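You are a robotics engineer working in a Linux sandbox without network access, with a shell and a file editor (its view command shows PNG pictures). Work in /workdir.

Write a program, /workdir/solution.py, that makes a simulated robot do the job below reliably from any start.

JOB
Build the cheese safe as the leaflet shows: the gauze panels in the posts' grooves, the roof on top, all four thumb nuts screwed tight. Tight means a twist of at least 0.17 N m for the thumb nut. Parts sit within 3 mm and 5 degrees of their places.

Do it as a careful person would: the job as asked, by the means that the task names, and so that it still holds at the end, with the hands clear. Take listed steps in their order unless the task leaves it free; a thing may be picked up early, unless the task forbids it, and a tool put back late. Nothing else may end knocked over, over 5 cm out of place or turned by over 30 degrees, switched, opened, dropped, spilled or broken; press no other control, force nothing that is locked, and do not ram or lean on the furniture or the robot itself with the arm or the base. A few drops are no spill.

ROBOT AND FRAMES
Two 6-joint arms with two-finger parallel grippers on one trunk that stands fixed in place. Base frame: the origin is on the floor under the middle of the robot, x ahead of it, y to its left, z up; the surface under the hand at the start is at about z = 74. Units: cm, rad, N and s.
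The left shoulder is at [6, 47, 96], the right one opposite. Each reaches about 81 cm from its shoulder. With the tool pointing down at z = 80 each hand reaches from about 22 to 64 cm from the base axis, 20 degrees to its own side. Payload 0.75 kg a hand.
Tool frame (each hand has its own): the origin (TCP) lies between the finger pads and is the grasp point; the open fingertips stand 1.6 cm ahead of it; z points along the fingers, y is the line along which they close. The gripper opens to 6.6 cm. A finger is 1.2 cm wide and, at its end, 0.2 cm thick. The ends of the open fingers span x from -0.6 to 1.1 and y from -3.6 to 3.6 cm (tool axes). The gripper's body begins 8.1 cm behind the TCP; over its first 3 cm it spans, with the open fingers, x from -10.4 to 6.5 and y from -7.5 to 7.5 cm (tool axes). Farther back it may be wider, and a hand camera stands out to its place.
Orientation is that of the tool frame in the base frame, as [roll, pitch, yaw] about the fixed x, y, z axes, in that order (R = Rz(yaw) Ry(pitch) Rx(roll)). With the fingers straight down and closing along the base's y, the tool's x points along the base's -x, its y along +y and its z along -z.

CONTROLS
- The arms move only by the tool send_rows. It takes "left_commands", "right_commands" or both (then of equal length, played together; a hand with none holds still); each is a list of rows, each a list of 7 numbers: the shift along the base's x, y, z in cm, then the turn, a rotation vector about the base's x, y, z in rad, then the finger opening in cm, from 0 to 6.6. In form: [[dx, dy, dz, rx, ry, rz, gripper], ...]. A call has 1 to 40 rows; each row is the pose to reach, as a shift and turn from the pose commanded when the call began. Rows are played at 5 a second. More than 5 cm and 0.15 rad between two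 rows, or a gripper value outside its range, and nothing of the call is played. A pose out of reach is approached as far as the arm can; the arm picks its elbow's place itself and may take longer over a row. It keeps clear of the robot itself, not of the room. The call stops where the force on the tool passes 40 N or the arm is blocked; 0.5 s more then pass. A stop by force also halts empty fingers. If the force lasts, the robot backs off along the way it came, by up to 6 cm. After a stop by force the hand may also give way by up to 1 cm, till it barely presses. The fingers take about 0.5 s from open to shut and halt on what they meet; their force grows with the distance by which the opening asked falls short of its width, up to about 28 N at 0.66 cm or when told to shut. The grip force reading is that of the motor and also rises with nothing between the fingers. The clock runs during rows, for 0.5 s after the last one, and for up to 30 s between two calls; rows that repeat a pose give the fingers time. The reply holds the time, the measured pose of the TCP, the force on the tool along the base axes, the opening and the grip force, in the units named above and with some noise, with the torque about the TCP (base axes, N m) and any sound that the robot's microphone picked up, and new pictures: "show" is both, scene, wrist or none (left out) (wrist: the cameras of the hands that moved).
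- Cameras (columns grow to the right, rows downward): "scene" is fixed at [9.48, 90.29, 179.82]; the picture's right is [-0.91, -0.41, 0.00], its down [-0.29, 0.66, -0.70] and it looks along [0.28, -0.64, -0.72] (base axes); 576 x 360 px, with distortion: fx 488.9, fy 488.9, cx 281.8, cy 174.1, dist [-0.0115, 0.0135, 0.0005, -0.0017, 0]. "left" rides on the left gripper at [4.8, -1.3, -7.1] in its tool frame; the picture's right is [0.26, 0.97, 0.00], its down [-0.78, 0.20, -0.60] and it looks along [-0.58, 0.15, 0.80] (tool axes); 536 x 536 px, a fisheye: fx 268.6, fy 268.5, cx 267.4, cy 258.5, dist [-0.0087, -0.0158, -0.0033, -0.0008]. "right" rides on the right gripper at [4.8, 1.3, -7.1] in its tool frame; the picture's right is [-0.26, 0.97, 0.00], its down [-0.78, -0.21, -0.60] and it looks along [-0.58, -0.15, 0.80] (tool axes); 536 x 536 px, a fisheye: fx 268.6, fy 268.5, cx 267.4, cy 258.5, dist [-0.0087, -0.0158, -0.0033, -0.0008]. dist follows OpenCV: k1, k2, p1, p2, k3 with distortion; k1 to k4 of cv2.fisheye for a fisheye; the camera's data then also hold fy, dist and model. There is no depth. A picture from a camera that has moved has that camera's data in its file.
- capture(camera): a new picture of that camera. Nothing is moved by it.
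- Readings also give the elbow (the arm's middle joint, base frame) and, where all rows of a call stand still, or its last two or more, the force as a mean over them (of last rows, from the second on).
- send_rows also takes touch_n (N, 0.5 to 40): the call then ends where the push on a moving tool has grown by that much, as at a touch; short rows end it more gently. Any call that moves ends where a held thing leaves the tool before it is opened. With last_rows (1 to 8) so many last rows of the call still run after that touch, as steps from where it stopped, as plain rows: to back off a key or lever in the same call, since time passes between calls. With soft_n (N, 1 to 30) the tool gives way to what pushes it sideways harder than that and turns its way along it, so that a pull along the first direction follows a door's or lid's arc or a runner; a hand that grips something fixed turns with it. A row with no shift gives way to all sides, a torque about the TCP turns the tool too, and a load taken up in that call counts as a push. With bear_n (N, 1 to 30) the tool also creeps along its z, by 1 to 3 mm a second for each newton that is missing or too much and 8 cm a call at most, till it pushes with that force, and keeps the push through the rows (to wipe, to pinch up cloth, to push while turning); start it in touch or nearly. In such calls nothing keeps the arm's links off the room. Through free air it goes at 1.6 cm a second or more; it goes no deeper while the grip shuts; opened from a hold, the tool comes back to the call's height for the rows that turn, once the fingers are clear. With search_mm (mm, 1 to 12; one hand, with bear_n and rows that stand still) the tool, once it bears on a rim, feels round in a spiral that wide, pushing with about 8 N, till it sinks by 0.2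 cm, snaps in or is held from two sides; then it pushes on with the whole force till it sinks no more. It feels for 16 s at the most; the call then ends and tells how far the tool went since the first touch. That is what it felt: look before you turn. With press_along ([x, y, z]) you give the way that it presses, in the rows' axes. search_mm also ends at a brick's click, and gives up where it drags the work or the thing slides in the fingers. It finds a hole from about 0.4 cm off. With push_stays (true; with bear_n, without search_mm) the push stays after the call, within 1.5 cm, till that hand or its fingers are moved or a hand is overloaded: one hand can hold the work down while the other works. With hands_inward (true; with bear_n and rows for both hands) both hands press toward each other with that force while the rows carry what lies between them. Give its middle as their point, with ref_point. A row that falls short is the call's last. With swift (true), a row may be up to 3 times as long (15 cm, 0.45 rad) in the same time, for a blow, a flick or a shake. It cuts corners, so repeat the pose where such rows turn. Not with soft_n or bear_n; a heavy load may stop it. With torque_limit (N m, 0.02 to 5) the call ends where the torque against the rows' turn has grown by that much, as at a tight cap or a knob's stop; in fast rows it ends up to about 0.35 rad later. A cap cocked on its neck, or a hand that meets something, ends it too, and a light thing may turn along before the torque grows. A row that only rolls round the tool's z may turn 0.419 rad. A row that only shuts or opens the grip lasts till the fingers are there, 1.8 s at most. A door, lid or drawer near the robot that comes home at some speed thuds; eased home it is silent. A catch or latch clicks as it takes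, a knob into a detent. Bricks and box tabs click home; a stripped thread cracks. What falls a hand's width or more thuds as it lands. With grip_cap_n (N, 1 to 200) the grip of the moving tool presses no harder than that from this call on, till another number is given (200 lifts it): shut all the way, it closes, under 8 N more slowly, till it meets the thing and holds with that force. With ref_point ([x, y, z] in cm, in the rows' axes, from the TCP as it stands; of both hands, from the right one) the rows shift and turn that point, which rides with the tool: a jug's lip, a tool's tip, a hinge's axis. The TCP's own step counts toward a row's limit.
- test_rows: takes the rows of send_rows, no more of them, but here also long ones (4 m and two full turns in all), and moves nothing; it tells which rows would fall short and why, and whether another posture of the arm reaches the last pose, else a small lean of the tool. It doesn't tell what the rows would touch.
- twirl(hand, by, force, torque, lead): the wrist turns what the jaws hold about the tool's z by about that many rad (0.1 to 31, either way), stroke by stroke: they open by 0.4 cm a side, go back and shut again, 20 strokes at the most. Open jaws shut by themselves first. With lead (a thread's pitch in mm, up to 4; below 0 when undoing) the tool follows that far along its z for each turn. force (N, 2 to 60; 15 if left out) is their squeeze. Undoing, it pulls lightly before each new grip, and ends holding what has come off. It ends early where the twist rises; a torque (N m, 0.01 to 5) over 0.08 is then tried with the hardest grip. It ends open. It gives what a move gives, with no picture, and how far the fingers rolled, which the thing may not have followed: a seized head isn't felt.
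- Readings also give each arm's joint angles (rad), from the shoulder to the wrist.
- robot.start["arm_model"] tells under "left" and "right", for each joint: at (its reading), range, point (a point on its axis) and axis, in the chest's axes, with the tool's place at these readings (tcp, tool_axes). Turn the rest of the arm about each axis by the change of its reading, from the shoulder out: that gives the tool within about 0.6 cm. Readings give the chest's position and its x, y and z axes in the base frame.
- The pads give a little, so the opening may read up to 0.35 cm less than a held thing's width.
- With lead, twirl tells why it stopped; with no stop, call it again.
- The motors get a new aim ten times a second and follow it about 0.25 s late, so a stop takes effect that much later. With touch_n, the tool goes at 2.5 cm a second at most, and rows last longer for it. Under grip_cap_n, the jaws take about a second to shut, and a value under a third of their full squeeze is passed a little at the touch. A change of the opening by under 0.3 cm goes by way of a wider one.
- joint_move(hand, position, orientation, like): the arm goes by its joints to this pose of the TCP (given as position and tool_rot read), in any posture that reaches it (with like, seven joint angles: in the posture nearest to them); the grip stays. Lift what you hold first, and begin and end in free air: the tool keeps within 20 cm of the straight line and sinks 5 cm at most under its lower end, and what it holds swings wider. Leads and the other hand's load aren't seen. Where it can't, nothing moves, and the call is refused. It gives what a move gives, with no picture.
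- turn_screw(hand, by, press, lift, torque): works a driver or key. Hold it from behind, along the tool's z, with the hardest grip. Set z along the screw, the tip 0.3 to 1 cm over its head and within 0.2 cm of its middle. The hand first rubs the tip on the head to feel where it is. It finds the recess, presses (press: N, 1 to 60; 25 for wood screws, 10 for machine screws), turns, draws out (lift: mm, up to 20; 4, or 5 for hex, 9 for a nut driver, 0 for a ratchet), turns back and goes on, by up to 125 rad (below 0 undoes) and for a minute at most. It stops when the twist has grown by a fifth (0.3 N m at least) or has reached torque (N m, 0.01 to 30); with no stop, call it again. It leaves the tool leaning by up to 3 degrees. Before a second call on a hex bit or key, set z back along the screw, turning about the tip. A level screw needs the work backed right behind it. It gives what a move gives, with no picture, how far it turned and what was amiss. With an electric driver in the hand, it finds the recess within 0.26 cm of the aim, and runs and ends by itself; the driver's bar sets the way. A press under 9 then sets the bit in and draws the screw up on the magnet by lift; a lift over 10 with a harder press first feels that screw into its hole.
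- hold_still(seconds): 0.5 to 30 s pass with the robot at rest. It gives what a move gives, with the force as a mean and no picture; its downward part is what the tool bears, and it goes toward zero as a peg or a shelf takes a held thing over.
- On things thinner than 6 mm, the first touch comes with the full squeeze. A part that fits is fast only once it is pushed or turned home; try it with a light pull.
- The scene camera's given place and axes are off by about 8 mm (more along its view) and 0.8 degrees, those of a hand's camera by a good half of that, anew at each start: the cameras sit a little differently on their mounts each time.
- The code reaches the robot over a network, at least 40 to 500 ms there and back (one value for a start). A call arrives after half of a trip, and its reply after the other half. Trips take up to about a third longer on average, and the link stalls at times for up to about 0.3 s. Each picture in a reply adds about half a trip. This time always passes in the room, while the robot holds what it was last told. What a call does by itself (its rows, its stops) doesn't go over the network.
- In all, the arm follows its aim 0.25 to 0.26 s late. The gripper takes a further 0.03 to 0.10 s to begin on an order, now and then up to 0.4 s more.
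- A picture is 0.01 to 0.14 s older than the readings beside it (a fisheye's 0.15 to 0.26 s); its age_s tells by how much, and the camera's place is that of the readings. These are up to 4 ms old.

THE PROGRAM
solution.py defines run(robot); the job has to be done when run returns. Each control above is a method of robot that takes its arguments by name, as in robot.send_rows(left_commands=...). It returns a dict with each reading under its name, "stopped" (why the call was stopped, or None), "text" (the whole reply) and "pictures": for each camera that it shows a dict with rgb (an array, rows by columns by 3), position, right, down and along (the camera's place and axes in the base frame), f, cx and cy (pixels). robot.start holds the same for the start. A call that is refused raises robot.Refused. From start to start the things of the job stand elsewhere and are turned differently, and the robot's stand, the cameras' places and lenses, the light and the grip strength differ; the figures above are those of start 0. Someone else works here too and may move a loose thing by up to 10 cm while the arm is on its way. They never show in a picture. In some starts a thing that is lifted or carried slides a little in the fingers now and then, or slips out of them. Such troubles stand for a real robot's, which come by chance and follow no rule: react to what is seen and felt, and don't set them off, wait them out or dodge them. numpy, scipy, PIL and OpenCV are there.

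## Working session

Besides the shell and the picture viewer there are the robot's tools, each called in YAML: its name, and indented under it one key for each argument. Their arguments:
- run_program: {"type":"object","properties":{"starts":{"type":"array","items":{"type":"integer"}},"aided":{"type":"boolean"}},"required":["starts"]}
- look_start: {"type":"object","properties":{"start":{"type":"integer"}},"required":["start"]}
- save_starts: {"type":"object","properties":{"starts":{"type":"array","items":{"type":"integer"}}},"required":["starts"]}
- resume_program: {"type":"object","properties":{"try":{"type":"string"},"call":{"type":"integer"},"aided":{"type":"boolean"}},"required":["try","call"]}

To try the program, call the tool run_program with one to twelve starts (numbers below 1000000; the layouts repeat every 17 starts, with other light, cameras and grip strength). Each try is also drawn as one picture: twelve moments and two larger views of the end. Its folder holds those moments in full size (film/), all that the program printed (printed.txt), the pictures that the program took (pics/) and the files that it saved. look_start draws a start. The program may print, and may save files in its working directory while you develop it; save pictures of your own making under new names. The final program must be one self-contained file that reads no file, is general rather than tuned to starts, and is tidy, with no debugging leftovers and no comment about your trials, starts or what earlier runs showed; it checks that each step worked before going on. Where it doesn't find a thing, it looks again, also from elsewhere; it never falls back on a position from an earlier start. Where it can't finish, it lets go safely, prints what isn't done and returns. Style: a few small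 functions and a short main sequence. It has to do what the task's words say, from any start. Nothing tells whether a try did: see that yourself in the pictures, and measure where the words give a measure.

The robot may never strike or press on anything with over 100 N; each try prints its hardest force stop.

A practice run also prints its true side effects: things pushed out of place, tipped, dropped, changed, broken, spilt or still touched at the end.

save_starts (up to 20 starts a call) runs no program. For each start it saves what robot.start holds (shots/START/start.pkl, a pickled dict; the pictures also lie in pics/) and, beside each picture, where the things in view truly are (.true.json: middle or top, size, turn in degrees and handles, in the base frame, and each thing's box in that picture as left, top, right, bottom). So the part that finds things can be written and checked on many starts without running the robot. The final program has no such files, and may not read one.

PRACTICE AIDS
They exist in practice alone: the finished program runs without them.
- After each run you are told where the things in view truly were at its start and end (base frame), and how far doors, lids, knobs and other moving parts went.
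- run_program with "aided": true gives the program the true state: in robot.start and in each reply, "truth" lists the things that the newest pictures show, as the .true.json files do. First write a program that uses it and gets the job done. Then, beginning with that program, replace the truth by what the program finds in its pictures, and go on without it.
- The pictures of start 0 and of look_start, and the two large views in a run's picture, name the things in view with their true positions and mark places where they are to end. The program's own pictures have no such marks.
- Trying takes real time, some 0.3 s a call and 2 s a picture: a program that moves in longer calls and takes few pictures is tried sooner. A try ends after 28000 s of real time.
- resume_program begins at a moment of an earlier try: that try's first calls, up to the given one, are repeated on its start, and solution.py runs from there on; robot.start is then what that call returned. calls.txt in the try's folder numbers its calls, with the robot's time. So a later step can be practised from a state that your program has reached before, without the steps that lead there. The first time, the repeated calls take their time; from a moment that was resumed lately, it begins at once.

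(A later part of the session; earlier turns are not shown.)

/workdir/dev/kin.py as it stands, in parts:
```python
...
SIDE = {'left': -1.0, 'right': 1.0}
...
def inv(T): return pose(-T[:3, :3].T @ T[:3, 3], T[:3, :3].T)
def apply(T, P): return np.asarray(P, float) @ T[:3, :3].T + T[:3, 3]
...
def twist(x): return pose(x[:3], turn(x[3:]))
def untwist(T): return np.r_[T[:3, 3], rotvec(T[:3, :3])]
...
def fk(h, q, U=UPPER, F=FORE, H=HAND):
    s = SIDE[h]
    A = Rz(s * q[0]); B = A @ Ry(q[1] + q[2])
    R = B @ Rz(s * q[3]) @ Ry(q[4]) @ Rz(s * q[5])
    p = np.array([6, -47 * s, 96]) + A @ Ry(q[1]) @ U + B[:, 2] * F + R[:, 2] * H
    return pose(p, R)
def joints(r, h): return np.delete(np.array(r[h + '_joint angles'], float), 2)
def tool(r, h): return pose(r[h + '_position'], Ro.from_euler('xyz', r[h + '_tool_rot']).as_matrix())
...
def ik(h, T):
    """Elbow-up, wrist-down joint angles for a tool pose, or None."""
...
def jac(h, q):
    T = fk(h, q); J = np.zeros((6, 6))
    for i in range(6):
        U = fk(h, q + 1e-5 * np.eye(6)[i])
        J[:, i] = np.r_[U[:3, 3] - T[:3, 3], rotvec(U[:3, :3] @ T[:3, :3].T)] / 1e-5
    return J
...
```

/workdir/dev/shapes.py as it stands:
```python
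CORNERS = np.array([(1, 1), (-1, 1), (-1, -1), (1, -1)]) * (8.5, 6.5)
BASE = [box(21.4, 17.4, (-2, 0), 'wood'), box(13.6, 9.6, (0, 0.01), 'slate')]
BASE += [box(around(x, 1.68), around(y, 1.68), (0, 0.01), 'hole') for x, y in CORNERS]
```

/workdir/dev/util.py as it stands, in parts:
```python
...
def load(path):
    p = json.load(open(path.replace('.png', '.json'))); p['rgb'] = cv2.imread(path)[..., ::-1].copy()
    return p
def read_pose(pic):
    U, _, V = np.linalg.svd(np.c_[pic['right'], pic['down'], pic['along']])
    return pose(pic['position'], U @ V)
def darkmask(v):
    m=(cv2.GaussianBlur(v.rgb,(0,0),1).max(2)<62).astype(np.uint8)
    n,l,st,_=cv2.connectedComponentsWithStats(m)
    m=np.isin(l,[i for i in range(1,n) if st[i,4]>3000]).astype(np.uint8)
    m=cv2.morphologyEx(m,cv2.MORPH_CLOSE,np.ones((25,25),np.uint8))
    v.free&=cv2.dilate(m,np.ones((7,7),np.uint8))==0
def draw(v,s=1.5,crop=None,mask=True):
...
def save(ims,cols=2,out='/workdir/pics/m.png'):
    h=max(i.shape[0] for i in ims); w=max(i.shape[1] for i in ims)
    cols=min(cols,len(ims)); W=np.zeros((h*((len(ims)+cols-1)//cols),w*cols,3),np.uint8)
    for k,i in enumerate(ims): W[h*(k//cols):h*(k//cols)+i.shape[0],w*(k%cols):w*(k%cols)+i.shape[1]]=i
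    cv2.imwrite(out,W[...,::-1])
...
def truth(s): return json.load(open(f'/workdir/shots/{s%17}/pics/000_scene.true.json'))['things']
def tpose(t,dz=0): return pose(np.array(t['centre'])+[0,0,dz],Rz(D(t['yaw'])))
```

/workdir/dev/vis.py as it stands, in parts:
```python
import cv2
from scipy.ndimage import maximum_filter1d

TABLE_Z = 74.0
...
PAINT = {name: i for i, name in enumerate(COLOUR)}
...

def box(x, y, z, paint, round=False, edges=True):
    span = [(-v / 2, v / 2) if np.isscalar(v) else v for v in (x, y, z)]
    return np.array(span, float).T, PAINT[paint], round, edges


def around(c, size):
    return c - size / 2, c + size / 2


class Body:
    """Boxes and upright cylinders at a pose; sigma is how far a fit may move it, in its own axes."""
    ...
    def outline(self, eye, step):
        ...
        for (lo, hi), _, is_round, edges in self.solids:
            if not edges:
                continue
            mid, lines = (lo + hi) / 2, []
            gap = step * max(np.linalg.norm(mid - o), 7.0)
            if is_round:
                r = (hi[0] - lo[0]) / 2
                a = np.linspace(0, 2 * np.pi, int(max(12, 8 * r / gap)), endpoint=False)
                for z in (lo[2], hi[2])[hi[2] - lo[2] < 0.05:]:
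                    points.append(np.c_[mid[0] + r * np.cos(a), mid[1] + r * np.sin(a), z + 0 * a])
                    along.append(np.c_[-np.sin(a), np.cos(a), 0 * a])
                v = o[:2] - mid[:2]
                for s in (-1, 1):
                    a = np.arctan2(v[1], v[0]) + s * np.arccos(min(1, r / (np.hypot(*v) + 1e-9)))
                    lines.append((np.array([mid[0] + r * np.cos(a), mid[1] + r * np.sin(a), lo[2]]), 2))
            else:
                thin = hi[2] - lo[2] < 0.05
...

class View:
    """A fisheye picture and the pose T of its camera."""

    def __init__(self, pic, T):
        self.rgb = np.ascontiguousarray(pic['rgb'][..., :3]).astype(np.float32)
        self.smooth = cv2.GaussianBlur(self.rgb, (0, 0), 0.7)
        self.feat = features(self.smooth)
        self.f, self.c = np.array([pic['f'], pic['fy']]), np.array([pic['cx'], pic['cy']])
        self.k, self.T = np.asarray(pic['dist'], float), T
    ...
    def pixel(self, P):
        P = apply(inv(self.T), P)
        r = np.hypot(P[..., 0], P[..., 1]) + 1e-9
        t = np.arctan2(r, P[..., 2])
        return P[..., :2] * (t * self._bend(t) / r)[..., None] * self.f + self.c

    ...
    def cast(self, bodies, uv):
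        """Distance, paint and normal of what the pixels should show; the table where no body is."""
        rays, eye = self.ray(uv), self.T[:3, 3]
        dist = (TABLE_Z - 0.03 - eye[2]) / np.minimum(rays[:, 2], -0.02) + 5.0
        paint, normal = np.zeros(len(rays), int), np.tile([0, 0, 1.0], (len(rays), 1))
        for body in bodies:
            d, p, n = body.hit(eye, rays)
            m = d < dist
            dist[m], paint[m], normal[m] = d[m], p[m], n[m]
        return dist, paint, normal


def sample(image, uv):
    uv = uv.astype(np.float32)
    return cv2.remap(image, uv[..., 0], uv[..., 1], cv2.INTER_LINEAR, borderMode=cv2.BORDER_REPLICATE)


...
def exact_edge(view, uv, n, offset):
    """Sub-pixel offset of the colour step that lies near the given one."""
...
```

```bash
cd /workdir; head -32 runs/006*/printed.txt
```

```text
[0.  0.3 0. ] [-3.94  1.3  -6.4 ] [-3.  4. 14.  2. -1.  3.] [-6.91  0.58  0.7 ]
[0.  0.6 0. ] [-3.86  1.24 -6.5 ] [-3.  5. 14.  3. -1.  1.] [-6.98 -0.    1.8 ]
[0.  0.9 0. ] [-3.78  1.17 -6.6 ] [-3.  5. 13.  3. -1.  1.] [-6.69  0.53  1.5 ]
[0.  1.2 0. ] [-3.64  1.19 -6.6 ] [-3.  4. 15.  3. -3.  0.] [-3.6  -0.87  2.8 ]
[0.  1.5 0. ] [-3.64  1.19 -6.8 ] [-3.  4. 15.  3. -4.  0.] [-3.04 -0.16  2.5 ]
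[0.  1.8 0. ] [-3.64  1.19 -6.9 ] [-3.  5. 16.  3. -4.  0.] [-2.24  0.22  2.  ]
[0.  2.1 0. ] [-3.58  1.27 -7.2 ] [-3.  5. 16.  3. -5. -0.] [-2.64  0.03  2.  ]
[0.  2.4 0. ] [-3.58  1.27 -7.3 ] [-3.  5. 16.  3. -5. -0.] [-3.81  0.32  2.7 ]
[0.  2.7 0. ] [-3.51  1.35 -7.4 ] [-4.  5. 16.  3. -5. -0.] [-7.29 -0.4   1.3 ]
[0. 3. 0.] [-3.29  1.31 -7.2 ] [-4.  6. 14.  3. -4. -0.] [-16.59  -0.11  -1.2 ]
[0.  3.3 0. ] [-3.09  1.4  -7.2 ] [-3.  7. 12.  2. -3. -2.] [-11.8   -0.81   0.7 ]
[0.  3.6 0. ] [-3.03  1.48 -7.2 ] [-3.  7. 12.  2. -3. -2.] [-10.98   0.08   0.6 ]
[0.  3.9 0. ] [-2.95  1.42 -7.  ] [-3.  7. 11.  2. -2. -2.] [-9.98 -1.08  1.5 ]
[0.  4.2 0. ] [-2.92  2.28 -7.3 ] [-5.  6. 14.  2. -6. -3.] [-5.25 -0.22  2.5 ]
[0.  4.5 0. ] [-2.85  2.36 -7.4 ] [-5.  7. 14.  2. -6. -4.] [-4.58 -0.99  2.3 ]
[0.  4.8 0. ] [-2.91  2.78 -7.6 ] [-6.  7. 14.  2. -7. -4.] [ 2.   -0.04  2.7 ]
[0.  4.5 0. ] [-2.98  2.84 -7.7 ] [-6.  8. 12.  2. -4. -4.] [ 2.39 -0.35  3.2 ]
[0.  4.2 0. ] [-3.06  2.9  -7.9 ] [-6.  8. 13.  2. -5. -5.] [-4.28 -1.74  1.1 ]
[0.  3.9 0. ] [-3.06  2.9  -8.  ] [-6.  8. 14.  2. -5. -5.] [-2.88 -0.92  1.1 ]
[0.  3.6 0. ] [-3.    2.98 -8.1 ] [-6.  8. 13.  2. -5. -5.] [-5.77 -0.57  1.7 ]
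[0.  3.3 0. ] [-3.    2.98 -8.1 ] [-6.  8. 13.  2. -5. -5.] [-5.95 -0.3   1.9 ]
[0. 3. 0.] [-3.    2.98 -8.2 ] [-6.  8. 13.  2. -6. -5.] [ 2.29 -0.65  3.7 ]
[0.  2.7 0. ] [-3.    2.98 -8.3 ] [-6.  8. 14.  2. -6. -5.] [-13.91  -0.43  -0.2 ]
[0.  2.4 0. ] [-2.86  3.   -8.3 ] [-6.  9. 13.  2. -6. -5.] [-13.2    0.16   0.  ]
[0.  2.1 0. ] [-2.78  2.94 -8.3 ] [-6.  9. 12.  2. -5. -5.] [-3.37  0.73  1.2 ]
[0.  1.8 0. ] [-2.84  2.86 -8.4 ] [-6.  9. 13.  2. -6. -4.] [-2.02  0.82  0.8 ]
[0.5 1.8 0. ] [-2.48  2.83 -8.4 ] [-6. 10. 10.  2. -5. -4.] [-13.52  -0.09  -0.6 ]
[1.  1.8 0. ] [-2.34  2.85 -8.3 ] [-6. 11.  9.  2. -4. -4.] [-13.    0.9  -1.4]
[1.5 1.8 0. ] [-2.27  2.79 -8.3 ] [-6. 11.  9.  2. -4. -4.] [-11.79  -0.31  -0.2 ]
[2.  1.8 0. ] [-2.19  2.72 -8.3 ] [-6. 10. 11.  2. -7. -4.] [-15.75   0.63  -0.9 ]
[2.5 1.8 0. ] [-1.65  2.43 -6.9 ] [-5.  9.  7.  2. -5. -4.] [-18.97   0.73  -2.5 ]
[3.  1.8 0. ] [-0.61  2.63 -6.8 ] [-6. 13. -0.  2. -1. -4.] [-19.55   0.81  -1.8 ]
```

```bash
cd /workdir && cat >> dev/shapes.py <<'EOF'
ROOF = [box(21.4, 17.4, (0, 0.8), 'wood')]
ROOF += [box(around(x, 0.9), around(y, 0.9), (0.8, 0.81), 'hole', True) for x, y in CORNERS]
EOF
cat > dev/t5.py <<'EOF'
exec(open('/workdir/dev/util.py').read())
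from scipy.optimize import least_squares
_,M=pickle.load(open('dev/t2.pkl','rb'))
L=pickle.load(open('runs/005_start19/log.pkl','rb'))
tr={t['name']:t for t in truth(19)}
cal={}
for h,sh,TB in (('left',BASE,tpose(tr['cheese safe base'],1)),('right',ROOF,tpose(tr['cheese safe roof'],-1.9))):
    obs=[]
    for r in L:
        if r['h']==h and r['tag'] in('view',):
            p=r['pictures'][h]; v=View(p,read_pose(p)); darkmask(v); b=Body(sh,TB)
            fit(v,[b],cam_sigma=[.5,.5,.5,.05,.05,.05],reach=(30,12,6,4,3)); fit(v,[b],cam_sigma=[.5,.5,.5,.05,.05,.05],reach=(3,3))
            obs.append((ik(h,tool(r,h)),inv(v.T)@b.T))
            print(h,b.count,round(b.score,2),untwist(inv(tool(r,h)@M[h])@read_pose(p)),untwist(inv(fk(h,joints(r,h))@M[h])@read_pose(p)))
    def res(x):
        B=TB@twist(x[12:18]); r=[untwist(inv(fk(h,q+x[6:12])@twist(x[:6]))@B@inv(C)@inv(M[h]))/[.05,.05,.05,.003,.003,.003] for q,C in obs]
        return np.r_[np.concatenate(r),x[:6]/[.4,.4,.4,.02,.02,.02],x[6:12]/.05,x[12:18]/[.03,.03,.01,.0005,.0005,.005]]
    r=least_squares(res,np.zeros(18)); x=r.x; print(x[:6],x[6:12],x[12:]); print(r.fun[:6*len(obs)].reshape(-1,6)*[.05,.05,.05,.003,.003,.003]); print('sd',np.sqrt(np.diag(np.linalg.inv(r.jac.T@r.jac)))[:12])
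    cal[h]=twist(x[:6])@M[h]
pickle.dump(cal,open('dev/t5.pkl','wb'))
ims=[]
for h in SIDE:
    S=[r for r in L if r['h']==h and r['tag'] in('view','finger')][-5:]
    for r in (S[0],S[2]):
        v=View(r['pictures'][h],cal[h]); g=r[h+'_finger_gap']/2; print(g)
        im=(255*(v.rgb/255)**0.6).astype(np.uint8); im=cv2.resize(im,None,fx=2.5,fy=2.5,interpolation=cv2.INTER_CUBIC)
        for sg in(1,-1):
            for x in(-.6,0,.6):
                for z in (1.6,0,-2,-4): cv2.circle(im,np.int32(((v.pixel(np.array([x,sg*g,z]))+.5)*2.5-.5)*16),24,(255,0,0) if x>0 else (0,255,0),-1,cv2.LINE_AA,4)
        ims.append(im[400:1050,300:1100])
save(ims)
EOF
python3 dev/t5.py
```

```text
left 424 1.0 [-0.083 -0.004 -0.006  0.001  0.     0.001] [-0.077 -0.008  0.029 -0.     0.     0.   ]
left 405 0.99 [ 0.001 -0.02   0.018  0.002 -0.001 -0.   ] [-0.013  0.008 -0.029  0.001 -0.001 -0.001]
left 438 1.0 [ 0.01  -0.02  -0.034 -0.    -0.001 -0.   ] [ 0.055 -0.098 -0.002 -0.    -0.     0.   ]
left 387 0.99 [-0.037 -0.052 -0.054 -0.001  0.     0.001] [-0.029 -0.056 -0.052 -0.001 -0.001  0.001]
left 398 1.0 [ 0.02  -0.059 -0.097 -0.001 -0.001 -0.   ] [-0.006 -0.105 -0.071 -0.001 -0.001 -0.002]
left 312 0.98 [ 0.014 -0.052 -0.042  0.001 -0.     0.   ] [ 0.018 -0.058 -0.036 -0.002 -0.001 -0.001]
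left 496 1.0 [ 0.011 -0.056 -0.051  0.    -0.     0.001] [ 0.033 -0.048 -0.057 -0.002 -0.    -0.001]
[-0.034 -0.054 -0.062 -0.003 -0.005  0.007] [-0.02   0.013 -0.019  0.022  0.046 -0.044] [-0.011  0.005 -0.001 -0.    -0.     0.002]
[[ 0.     0.005 -0.007  0.001  0.     0.001]
 [ 0.043 -0.031  0.009  0.    -0.     0.001]
 [-0.041  0.014  0.008 -0.001  0.     0.003]
 [-0.042 -0.024  0.015 -0.002  0.    -0.002]
 [ 0.033  0.029  0.018  0.002 -0.002 -0.001]
 [-0.017 -0.051  0.006 -0.002  0.001 -0.   ]
 [ 0.023  0.058 -0.05   0.001  0.    -0.   ]]
sd [0.023 0.021 0.061 0.001 0.001 0.019 0.001 0.002 0.002 0.001 0.002 0.019]Traceback (most recent call last):
  File "/workdir/dev/t5.py", line 12, in <module>
    fit(v,[b],cam_sigma=[.5,.5,.5,.05,.05,.05],reach=(30,12,6,4,3)); fit(v,[b],cam_sigma=[.5,.5,.5,.05,.05,.05],reach=(3,3))
    ~~~^^^^^^^^^^^^^^^^^^^^^^^^^^^^^^^^^^^^^^^^^^^^^^^^^^^^^^^^^^^^
  File "vis", line 209, in fit
  File "vis", line 152, in visible_edges
  File "vis", line 74, in outline
TypeError: slice indices must be integers or None or have an __index__ method
```

View /workdir/pics/m.png

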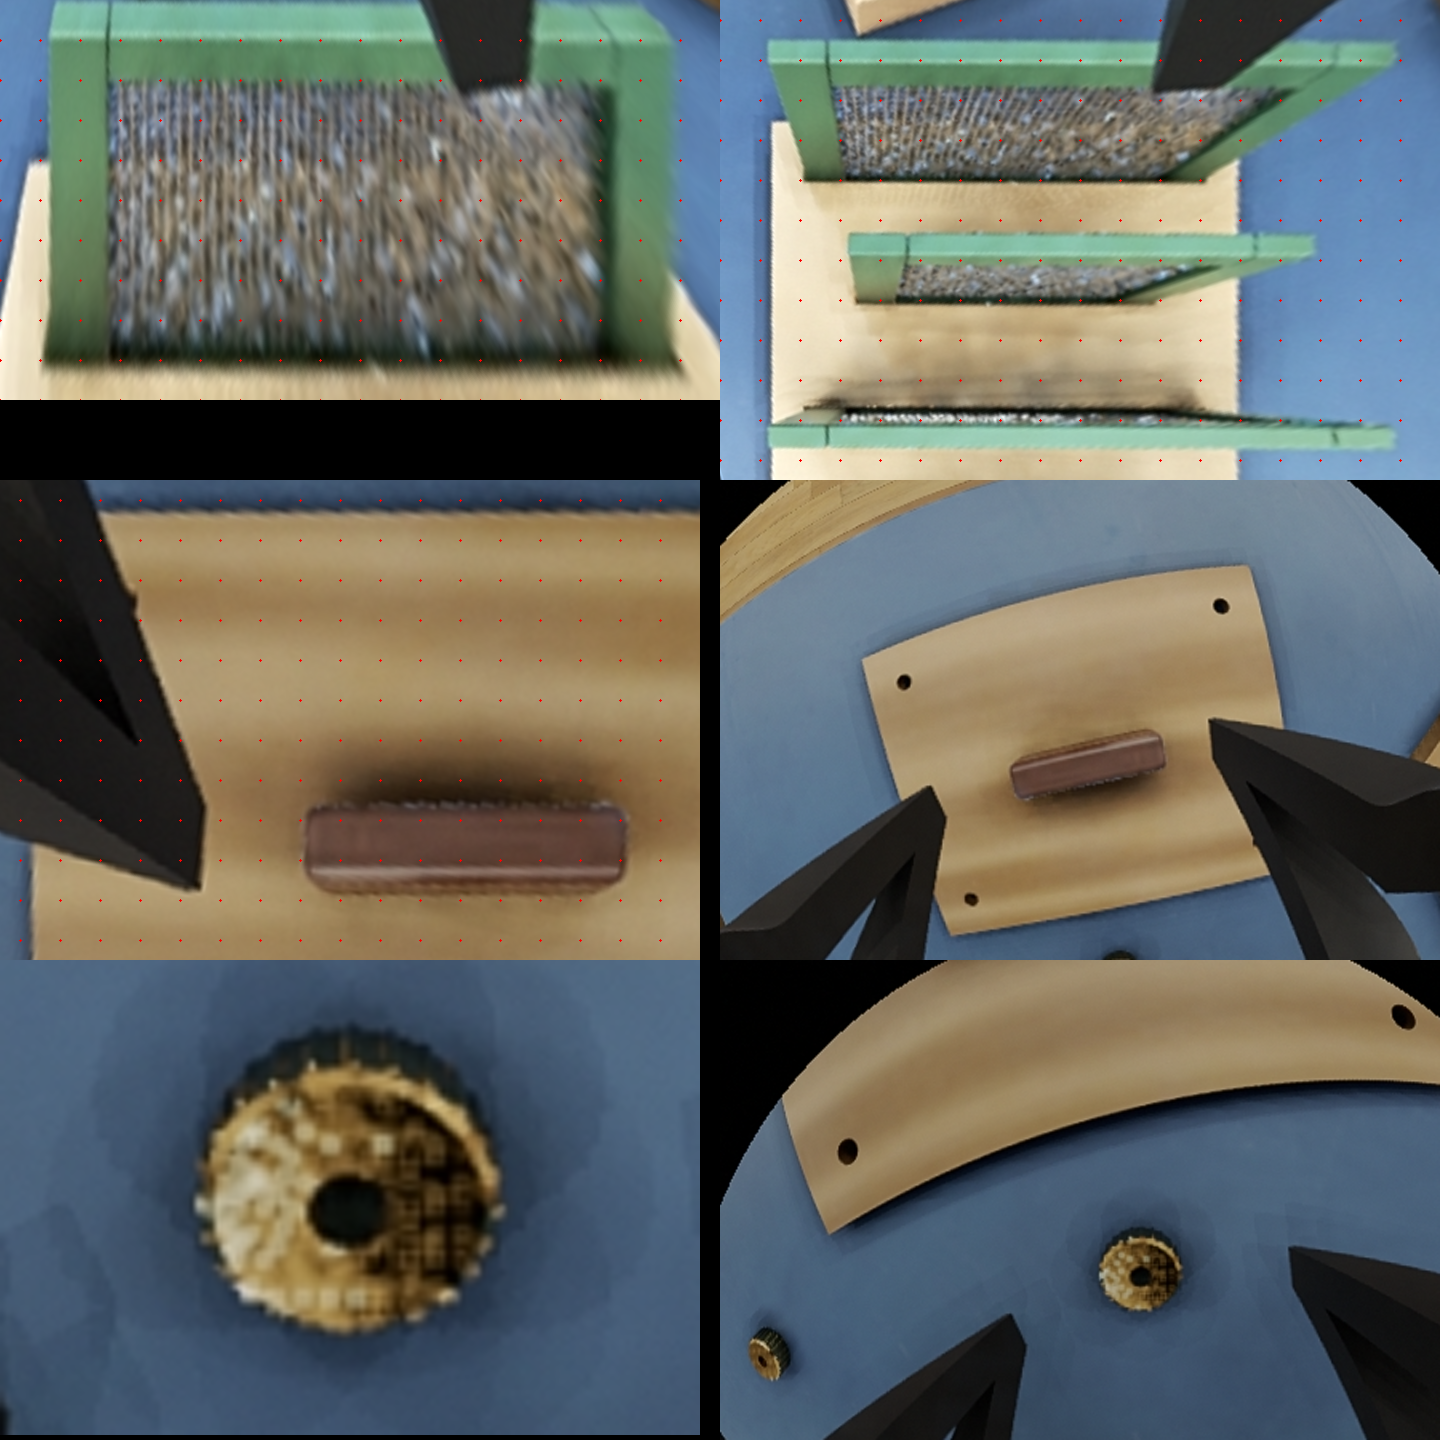

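```bash
cd /workdir && sed -i 's/for z in (lo\[2\], hi\[2\])\[hi\[2\] - lo\[2\] < 0.05:\]:/for z in (lo[2], hi[2])[int(hi[2] - lo[2] < 0.05):]:/' dev/vis.py && sed -i 's/^            print(h,b.count.*$/            pass/' dev/t5.py && python3 dev/t5.py && sed 's/ik(h,tool(r,h))/ik(h,read_pose(p)@inv(M[h]))/; s/^pickle.dump.*/sys.exit()/' dev/t5.py > /tmp/t5b.py && python3 /tmp/t5b.py
```

```text
[-0.034 -0.054 -0.062 -0.003 -0.005  0.007] [-0.02   0.013 -0.019  0.022  0.046 -0.044] [-0.011  0.005 -0.001 -0.    -0.     0.002]
[[ 0.     0.005 -0.007  0.001  0.     0.001]
 [ 0.043 -0.031  0.009  0.    -0.     0.001]
 [-0.041  0.014  0.008 -0.001  0.     0.003]
 [-0.042 -0.024  0.015 -0.002  0.    -0.002]
 [ 0.033  0.029  0.018  0.002 -0.002 -0.001]
 [-0.017 -0.051  0.006 -0.002  0.001 -0.   ]
 [ 0.023  0.058 -0.05   0.001  0.    -0.   ]]
sd [0.023 0.021 0.061 0.001 0.001 0.019 0.001 0.002 0.002 0.001 0.002 0.019]
[ 0.019  0.1   -0.808 -0.008 -0.002 -0.003] [ 0.024  0.013 -0.006 -0.07  -0.    -0.022] [-0.001  0.003  0.001 -0.    -0.     0.001]
[[-0.034  0.029 -0.041 -0.001  0.004  0.001]
 [-0.014 -0.026 -0.004  0.    -0.     0.001]
 [-0.005  0.013 -0.044 -0.004 -0.001 -0.008]
 [ 0.052 -0.035  0.057 -0.002 -0.003  0.002]
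 [ 0.053  0.093  0.049  0.008 -0.002  0.001]
 [-0.042 -0.01  -0.012 -0.001  0.001  0.   ]
 [-0.01  -0.062 -0.017 -0.     0.001  0.002]]
sd [0.023 0.021 0.058 0.001 0.001 0.019 0.001 0.002 0.002 0.001 0.002 0.019]
3.3
1.19
3.31
1.195
[-0.064 -0.023 -0.061 -0.003 -0.006  0.007] [-0.02   0.015 -0.022  0.022  0.048 -0.044] [-0.012  0.006 -0.001 -0.    -0.     0.002]
[[ 0.026  0.016 -0.011  0.001 -0.     0.001]
 [ 0.028 -0.022 -0.027 -0.    -0.001  0.001]
 [-0.029  0.033  0.019 -0.     0.001  0.003]
 [-0.036 -0.036  0.018 -0.001  0.001 -0.003]
 [ 0.012  0.023  0.029  0.002 -0.001 -0.001]
 [-0.026 -0.064  0.019 -0.003  0.     0.   ]
 [ 0.023  0.05  -0.048  0.001 -0.    -0.   ]]
sd [0.023 0.021 0.06  0.001 0.001 0.019 0.001 0.002 0.002 0.001 0.002 0.019]
[ 0.042  0.101 -0.73  -0.008 -0.002 -0.004] [ 0.025  0.012 -0.007 -0.069  0.001 -0.023] [ 0.     0.002  0.001 -0.    -0.     0.002]
[[-0.035  0.019 -0.035 -0.001  0.005  0.001]
 [ 0.015 -0.029  0.003  0.001  0.     0.001]
 [-0.011  0.021 -0.026 -0.004 -0.    -0.007]
 [ 0.04  -0.04   0.03  -0.001 -0.004  0.002]
 [ 0.043  0.091  0.04   0.007 -0.003  0.001]
 [-0.051  0.013 -0.002 -0.001  0.001  0.   ]
 [ 0.    -0.072 -0.021 -0.001  0.     0.002]]
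sd [0.023 0.021 0.058 0.001 0.001 0.019 0.001 0.002 0.002 0.001 0.002 0.019]
```

View /workdir/pics/m.png

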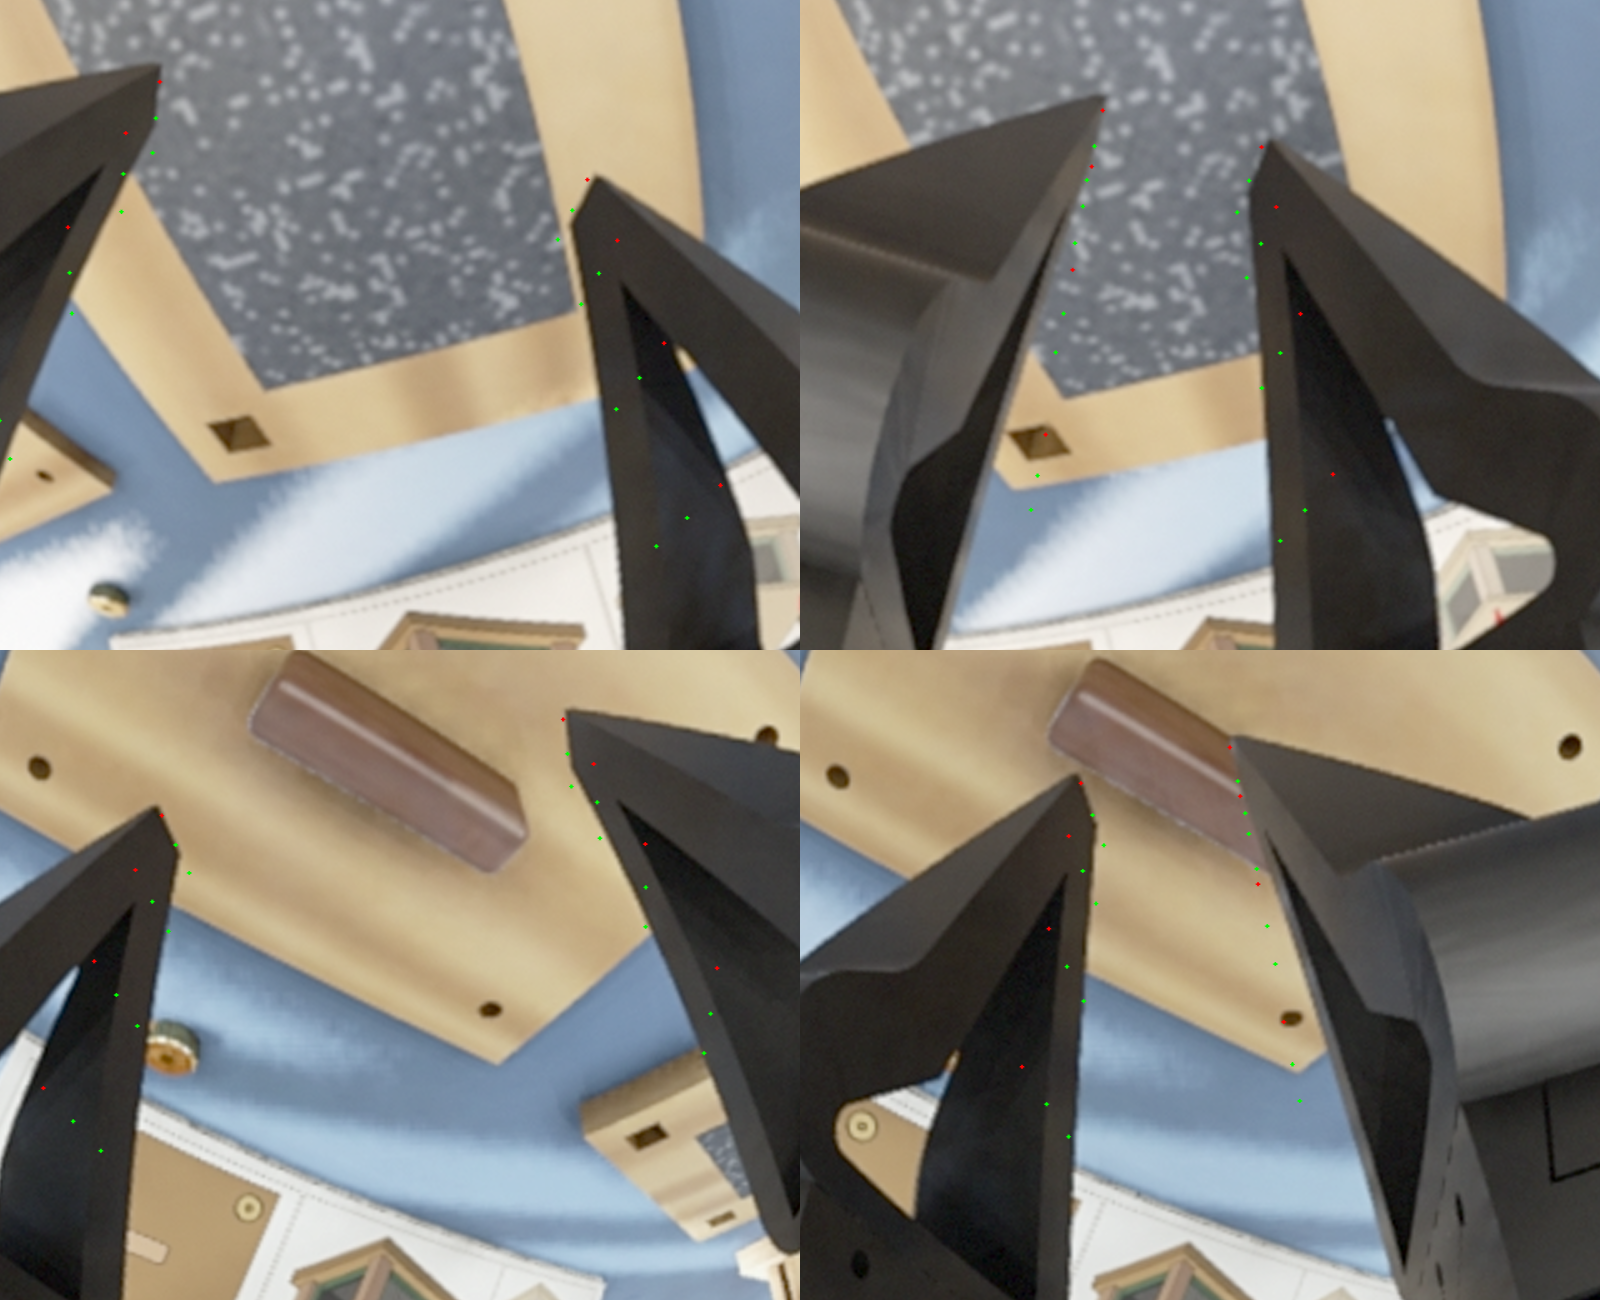

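```bash
cd /workdir && python3 - <<'EOF'
s=open('dev/vis.py').read()
a=s.index("def box("); b=s.index("class View:")
new='''def solid(points, paint, edges=True):
    """A convex solid: its corners, face planes, edges and paint."""
    points = np.array(points, float)
    planes = np.unique(ConvexHull(points).equations.round(6) + 0.0, axis=0)
    on = np.abs(points @ planes[:, :3].T + planes[:, 3]) < 1e-3
    i, j = np.nonzero(np.triu(on.astype(int) @ on.T >= 2, 1) & edges)
    return points, planes, np.stack([points[i], points[j]], 1), PAINT[paint]


def box(x, y, z, paint, edges=True):
    x, y, z = ((-v / 2, v / 2) if np.isscalar(v) else v for v in (x, y, z))
    return solid([(a, b, c) for a in x for b in y for c in z], paint, edges)


def disc(x, y, width, z, paint, sides=12, edges=True):
    a = np.arange(sides) * 2 * np.pi / sides
    r = width / 2 * (1 + (np.pi / sides) ** 2 / 3)
    return solid([(x + r * np.cos(t), y + r * np.sin(t), c) for t in a for c in z], paint, edges)


def around(c, size):
    return c - size / 2, c + size / 2


class Body:
    """Convex solids at a pose T."""

    def __init__(self, solids, T, sigma=None):
        self.T, self.score, self.count = T, 0, 0
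        self.sigma = np.zeros(6) if sigma is None else np.array(sigma, float)  # DEV
        self.shape(solids)

    def shape(self, solids):
        self.points, self.planes, self.edges = (np.concatenate([s[i] for s in solids]) for i in range(3))
        self.first = np.cumsum([0] + [len(s[1]) for s in solids[:-1]])
        self.part = np.repeat(np.arange(len(solids)), [len(s[1]) for s in solids])
        self.paint = np.array([s[3] for s in solids])

    def hit(self, origin, rays):
        """Which rays meet the body; the distance, paint and surface normal there."""
        o, d = apply(inv(self.T), origin), rays @ self.T[:3, :3] + 1e-12
        a, b = (self.points.min(0) - o) / d, (self.points.max(0) - o) / d
        near = np.flatnonzero(np.minimum(a, b).max(1).clip(0) <= np.maximum(a, b).min(1))
        facing = d[near] @ self.planes[:, :3].T
        t = -(self.planes[:, :3] @ o + self.planes[:, 3]) / facing
        front = np.where(facing < 0, t, -np.inf)
        enter = np.maximum.reduceat(front, self.first, 1)
        leave = np.minimum.reduceat(np.where(facing > 0, t, np.inf), self.first, 1)
        enter = np.where((enter <= leave) & (enter > 0), enter, np.inf)
        k = enter.argmin(1)
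        face = np.where(self.part == k[:, None], front, -np.inf).argmax(1)
        return near, enter.min(1), self.paint[k], self.planes[face, :3] @ self.T[:3, :3].T

    def outline(self, eye, step):
        """Points on the body's edges, about step rad apart as seen from eye, and the edges' directions."""
        a, b = apply(self.T, self.edges).transpose(1, 0, 2)
        length = np.linalg.norm(b - a, axis=1)
        n = (length / (step * np.linalg.norm((a + b) / 2 - eye, axis=1).clip(7))).astype(int).clip(1)
        k = np.repeat(np.arange(len(n)), n)
        share = (np.arange(len(k)) - (np.cumsum(n) - n)[k] + 0.7) / (n[k] + 0.4)
        return a[k] + share[:, None] * (b - a)[k], ((b - a) / length[:, None])[k]


'''
s=s[:a]+new+s[b:]
s=s.replace('''            d, p, n = body.hit(eye, rays)
            m = d < dist
            dist[m], paint[m], normal[m] = d[m], p[m], n[m]
''','''            i, d, p, n = body.hit(eye, rays)
            m = d < dist[i]
            dist[i[m]], paint[i[m]], normal[i[m]] = d[m], p[m], n[m]
''').replace("from scipy.ndimage import maximum_filter1d","from scipy.ndimage import maximum_filter1d\nfrom scipy.spatial import ConvexHull")
open('dev/vis.py','w').write(s)
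EOF
cat > dev/shapes.py <<'EOF'
CORNERS = np.array([(1, 1), (-1, 1), (-1, -1), (1, -1)]) * (8.5, 6.5)
BASE = [box(21.4, 17.4, (-2, 0), 'wood'), box(13.6, 9.6, (-0.3, 0.005), 'slate')]
BASE += [box(around(x, 1.68), around(y, 1.68), (-0.3, 0.005), 'hole') for x, y in CORNERS]
ROOF = [box(21.4, 17.4, (0, 0.8), 'wood')] + [disc(x, y, 0.9, (0.4, 0.805), 'hole') for x, y in CORNERS]
EOF
cat > dev/t6.py <<'EOF'
exec(open('/workdir/dev/util.py').read())
from scipy.optimize import least_squares
from scipy.ndimage import distance_transform_edt, map_coordinates
_,M=pickle.load(open('dev/t2.pkl','rb')); cal=pickle.load(open('dev/t5.pkl','rb'))
L=pickle.load(open('runs/005_start19/log.pkl','rb'))
data=[]
for k,h in enumerate(SIDE):
    S=[r for r in L if r['h']==h and r['tag'] in('view','finger')][-7:]
    data+=[(k,View(r['pictures'][h],cal[h]),r[h+'_finger_gap']) for r in S]
T0=[cal['left'],cal['right']]
for run in ('003_start1','003_start2'):
    T0.append(M['right'])
    for f,g in zip(sorted(glob.glob(f'runs/{run}/pics/*right.png'))[1:7],(6.6,4.5,2.4,.6,0,6.6)): data.append((len(T0)-1,View(load(f),T0[-1]),g))
def lines(x,g):
    xa,xb,zt,yi,yo,xB,yB,xA,yA=x[:9]; out=[]
    for s in(1,-1):
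        f=lambda p:np.array([p[0],s*(g/2+p[1]),p[2]])
        out+=[(f((xa,yi,zt)),f((xb,yi,zt)),5,0),(f((xb,yi,zt)),f((xB,yB,-3)),20,1),(f((xa,yo,zt)),f((xA,yA,-1.5)),12,2)]
    return out
def samples(x,k,v,g):
    v.T=twist(x[9+6*k:15+6*k])@T0[k]; P=[];Dd=[];kind=[]
    for j,(a,b,n,kd) in enumerate(lines(x,g)):
        near=(j<3)==(T0[k][1,3]>0)
        if kd<2 and (g<2 or (near and g<4)): continue
        t=np.linspace(.15,.85,n)[:,None]; P.append(a+t*(b-a)); Dd.append(np.tile((b-a)/np.linalg.norm(b-a),(n,1))); kind+=[kd]*n
    P=np.concatenate(P); Dd=np.concatenate(Dd); uv=v.pixel(P); t=v.pixel(P+.01*Dd)-uv; t/=np.linalg.norm(t,axis=1)[:,None]
    return uv,np.c_[-t[:,1],t[:,0]],np.array(kind)
x=np.r_[.7,-.1,1.6,0,.1,-.9,.2,1.2,1.9,np.zeros(6*len(T0))]
for reach in (25,15,8,4,2,2):
    obs=[]
    for k,v,g in data:
        uv,n,kind=samples(x,k,v,g); s=np.arange(-reach,reach+.1,.5)
        pr=sample(v.smooth,uv[:,None]+s[:,None]*n[:,None]).sum(2); gr=np.abs(np.gradient(np.log(pr+60),axis=1))*np.exp(-.5*(s/reach)**2)
        o=exact_edge(v,uv,n,s[gr.argmax(1)]); obs.append((uv+o[:,None]*n,n))
    def res(x):
        r=[((samples(x,k,v,g)[0]-o)*n).sum(1) for (k,v,g),(o,n) in zip(data,obs)]
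        pri=np.r_[[.03,.03,.06,.001,.001,.02]*2,[.4,.4,.4,.01,.01,.01]*2]
        return np.r_[np.concatenate(r),x[9:]/pri*.7,(x[2]-1.6)/.3,x[3:5]/.3]
    r=least_squares(res,x,loss='soft_l1',f_scale=.5); x=r.x; print(x[:9],np.median(np.abs(r.fun)))
print(x[9:].reshape(-1,6))
ims=[]
for k,v,g in [data[i] for i in(0,4,7,11,14,22)]:
    uv,n,kind=samples(x,k,v,g); v.last=(0,uv,0,0,0,kind>=0,0); ims.append(draw(v,1.5,(60,150,470,480),False))
save(ims,3)
EOF
python3 dev/t6.py
```

```text
[ 0.805 -0.192  1.604  0.008  0.185 -1.701  0.433  1.425  1.55 ] 0.19804156706459874
[ 0.812 -0.181  1.575  0.003  0.142 -1.785  0.442  1.422  1.531] 0.13563940151973314
[ 0.816 -0.181  1.568  0.004  0.132 -1.778  0.439  1.438  1.466] 0.12159541381986004
[ 0.818 -0.179  1.565  0.003  0.132 -1.778  0.439  1.438  1.465] 0.11774540350922492
[ 0.818 -0.18   1.567  0.004  0.132 -1.776  0.439  1.439  1.462] 0.11721641462938652
[ 0.818 -0.18   1.567  0.004  0.132 -1.776  0.439  1.439  1.462] 0.11591069902777738
[[-0.023 -0.017  0.042 -0.     0.    -0.021]
 [ 0.028 -0.02  -0.028  0.    -0.    -0.008]
 [ 0.017 -0.318  0.035  0.013  0.002 -0.003]
 [-0.605 -0.079 -0.32  -0.01  -0.004  0.001]]
```

```bash
cd /workdir; ls -la . dev runs
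```

```text
.:
total 40
drwxr-xr-x  7 agent agent 4096 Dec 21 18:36 .
drwxr-xr-x 22 root  root  4096 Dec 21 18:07 ..
drwxr-xr-x  2 agent agent 4096 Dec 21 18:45 dev
drwxr-xr-x  2 agent agent 4096 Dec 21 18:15 pics
drwxr-xr-x  8 agent agent 4096 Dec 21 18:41 runs
drwxr-xr-x 19 agent agent 4096 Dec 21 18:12 shots
-rw-r--r--  1 agent agent 4575 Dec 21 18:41 solution.py
drwxr-xr-x  3 agent agent 4096 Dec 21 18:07 start0

dev:
total 104
drwxr-xr-x 2 agent agent  4096 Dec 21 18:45 .
drwxr-xr-x 7 agent agent  4096 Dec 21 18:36 ..
-rw-r--r-- 1 agent agent  2328 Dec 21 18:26 exp2.py
-rw-r--r-- 1 agent agent  2358 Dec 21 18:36 exp3.py
-rw-r--r-- 1 agent agent  1027 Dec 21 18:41 exp4.py
-rw-r--r-- 1 agent agent   995 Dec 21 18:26 exphead.py
-rw-r--r-- 1 agent agent  2553 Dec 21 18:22 kin.py
-rw-r--r-- 1 agent agent   984 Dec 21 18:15 mont.py
-rw-r--r-- 1 agent agent   348 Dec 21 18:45 shapes.py
-rw-r--r-- 1 agent agent  1042 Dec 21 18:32 t1.py
-rw-r--r-- 1 agent agent 16978 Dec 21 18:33 t2.pkl
-rw-r--r-- 1 agent agent  1069 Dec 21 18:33 t2.py
-rw-r--r-- 1 agent agent  1288 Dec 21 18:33 t3.py
-rw-r--r-- 1 agent agent  1157 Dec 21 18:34 t4.py
-rw-r--r-- 1 agent agent   457 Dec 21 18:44 t5.pkl
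-rw-r--r-- 1 agent agent  1838 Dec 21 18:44 t5.py
-rw-r--r-- 1 agent agent  2459 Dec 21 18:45 t6.py
-rw-r--r-- 1 agent agent  2178 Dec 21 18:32 util.py
-rw-r--r-- 1 agent agent 11665 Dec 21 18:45 vis.py
-rw-r--r-- 1 agent agent  1532 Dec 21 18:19 vis0.py

runs:
total 32
drwxr-xr-x 8 agent agent 4096 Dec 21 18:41 .
drwxr-xr-x 7 agent agent 4096 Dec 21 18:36 ..
drwxr-xr-x 4 agent agent 4096 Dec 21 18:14 002_start0
drwxr-xr-x 4 agent agent 4096 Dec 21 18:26 003_start1
drwxr-xr-x 4 agent agent 4096 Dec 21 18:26 003_start2
drwxr-xr-x 4 agent agent 4096 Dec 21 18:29 004_start3
drwxr-xr-x 4 agent agent 4096 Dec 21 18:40 005_start19
drwxr-xr-x 4 agent agent 4096 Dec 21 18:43 006_start19
```

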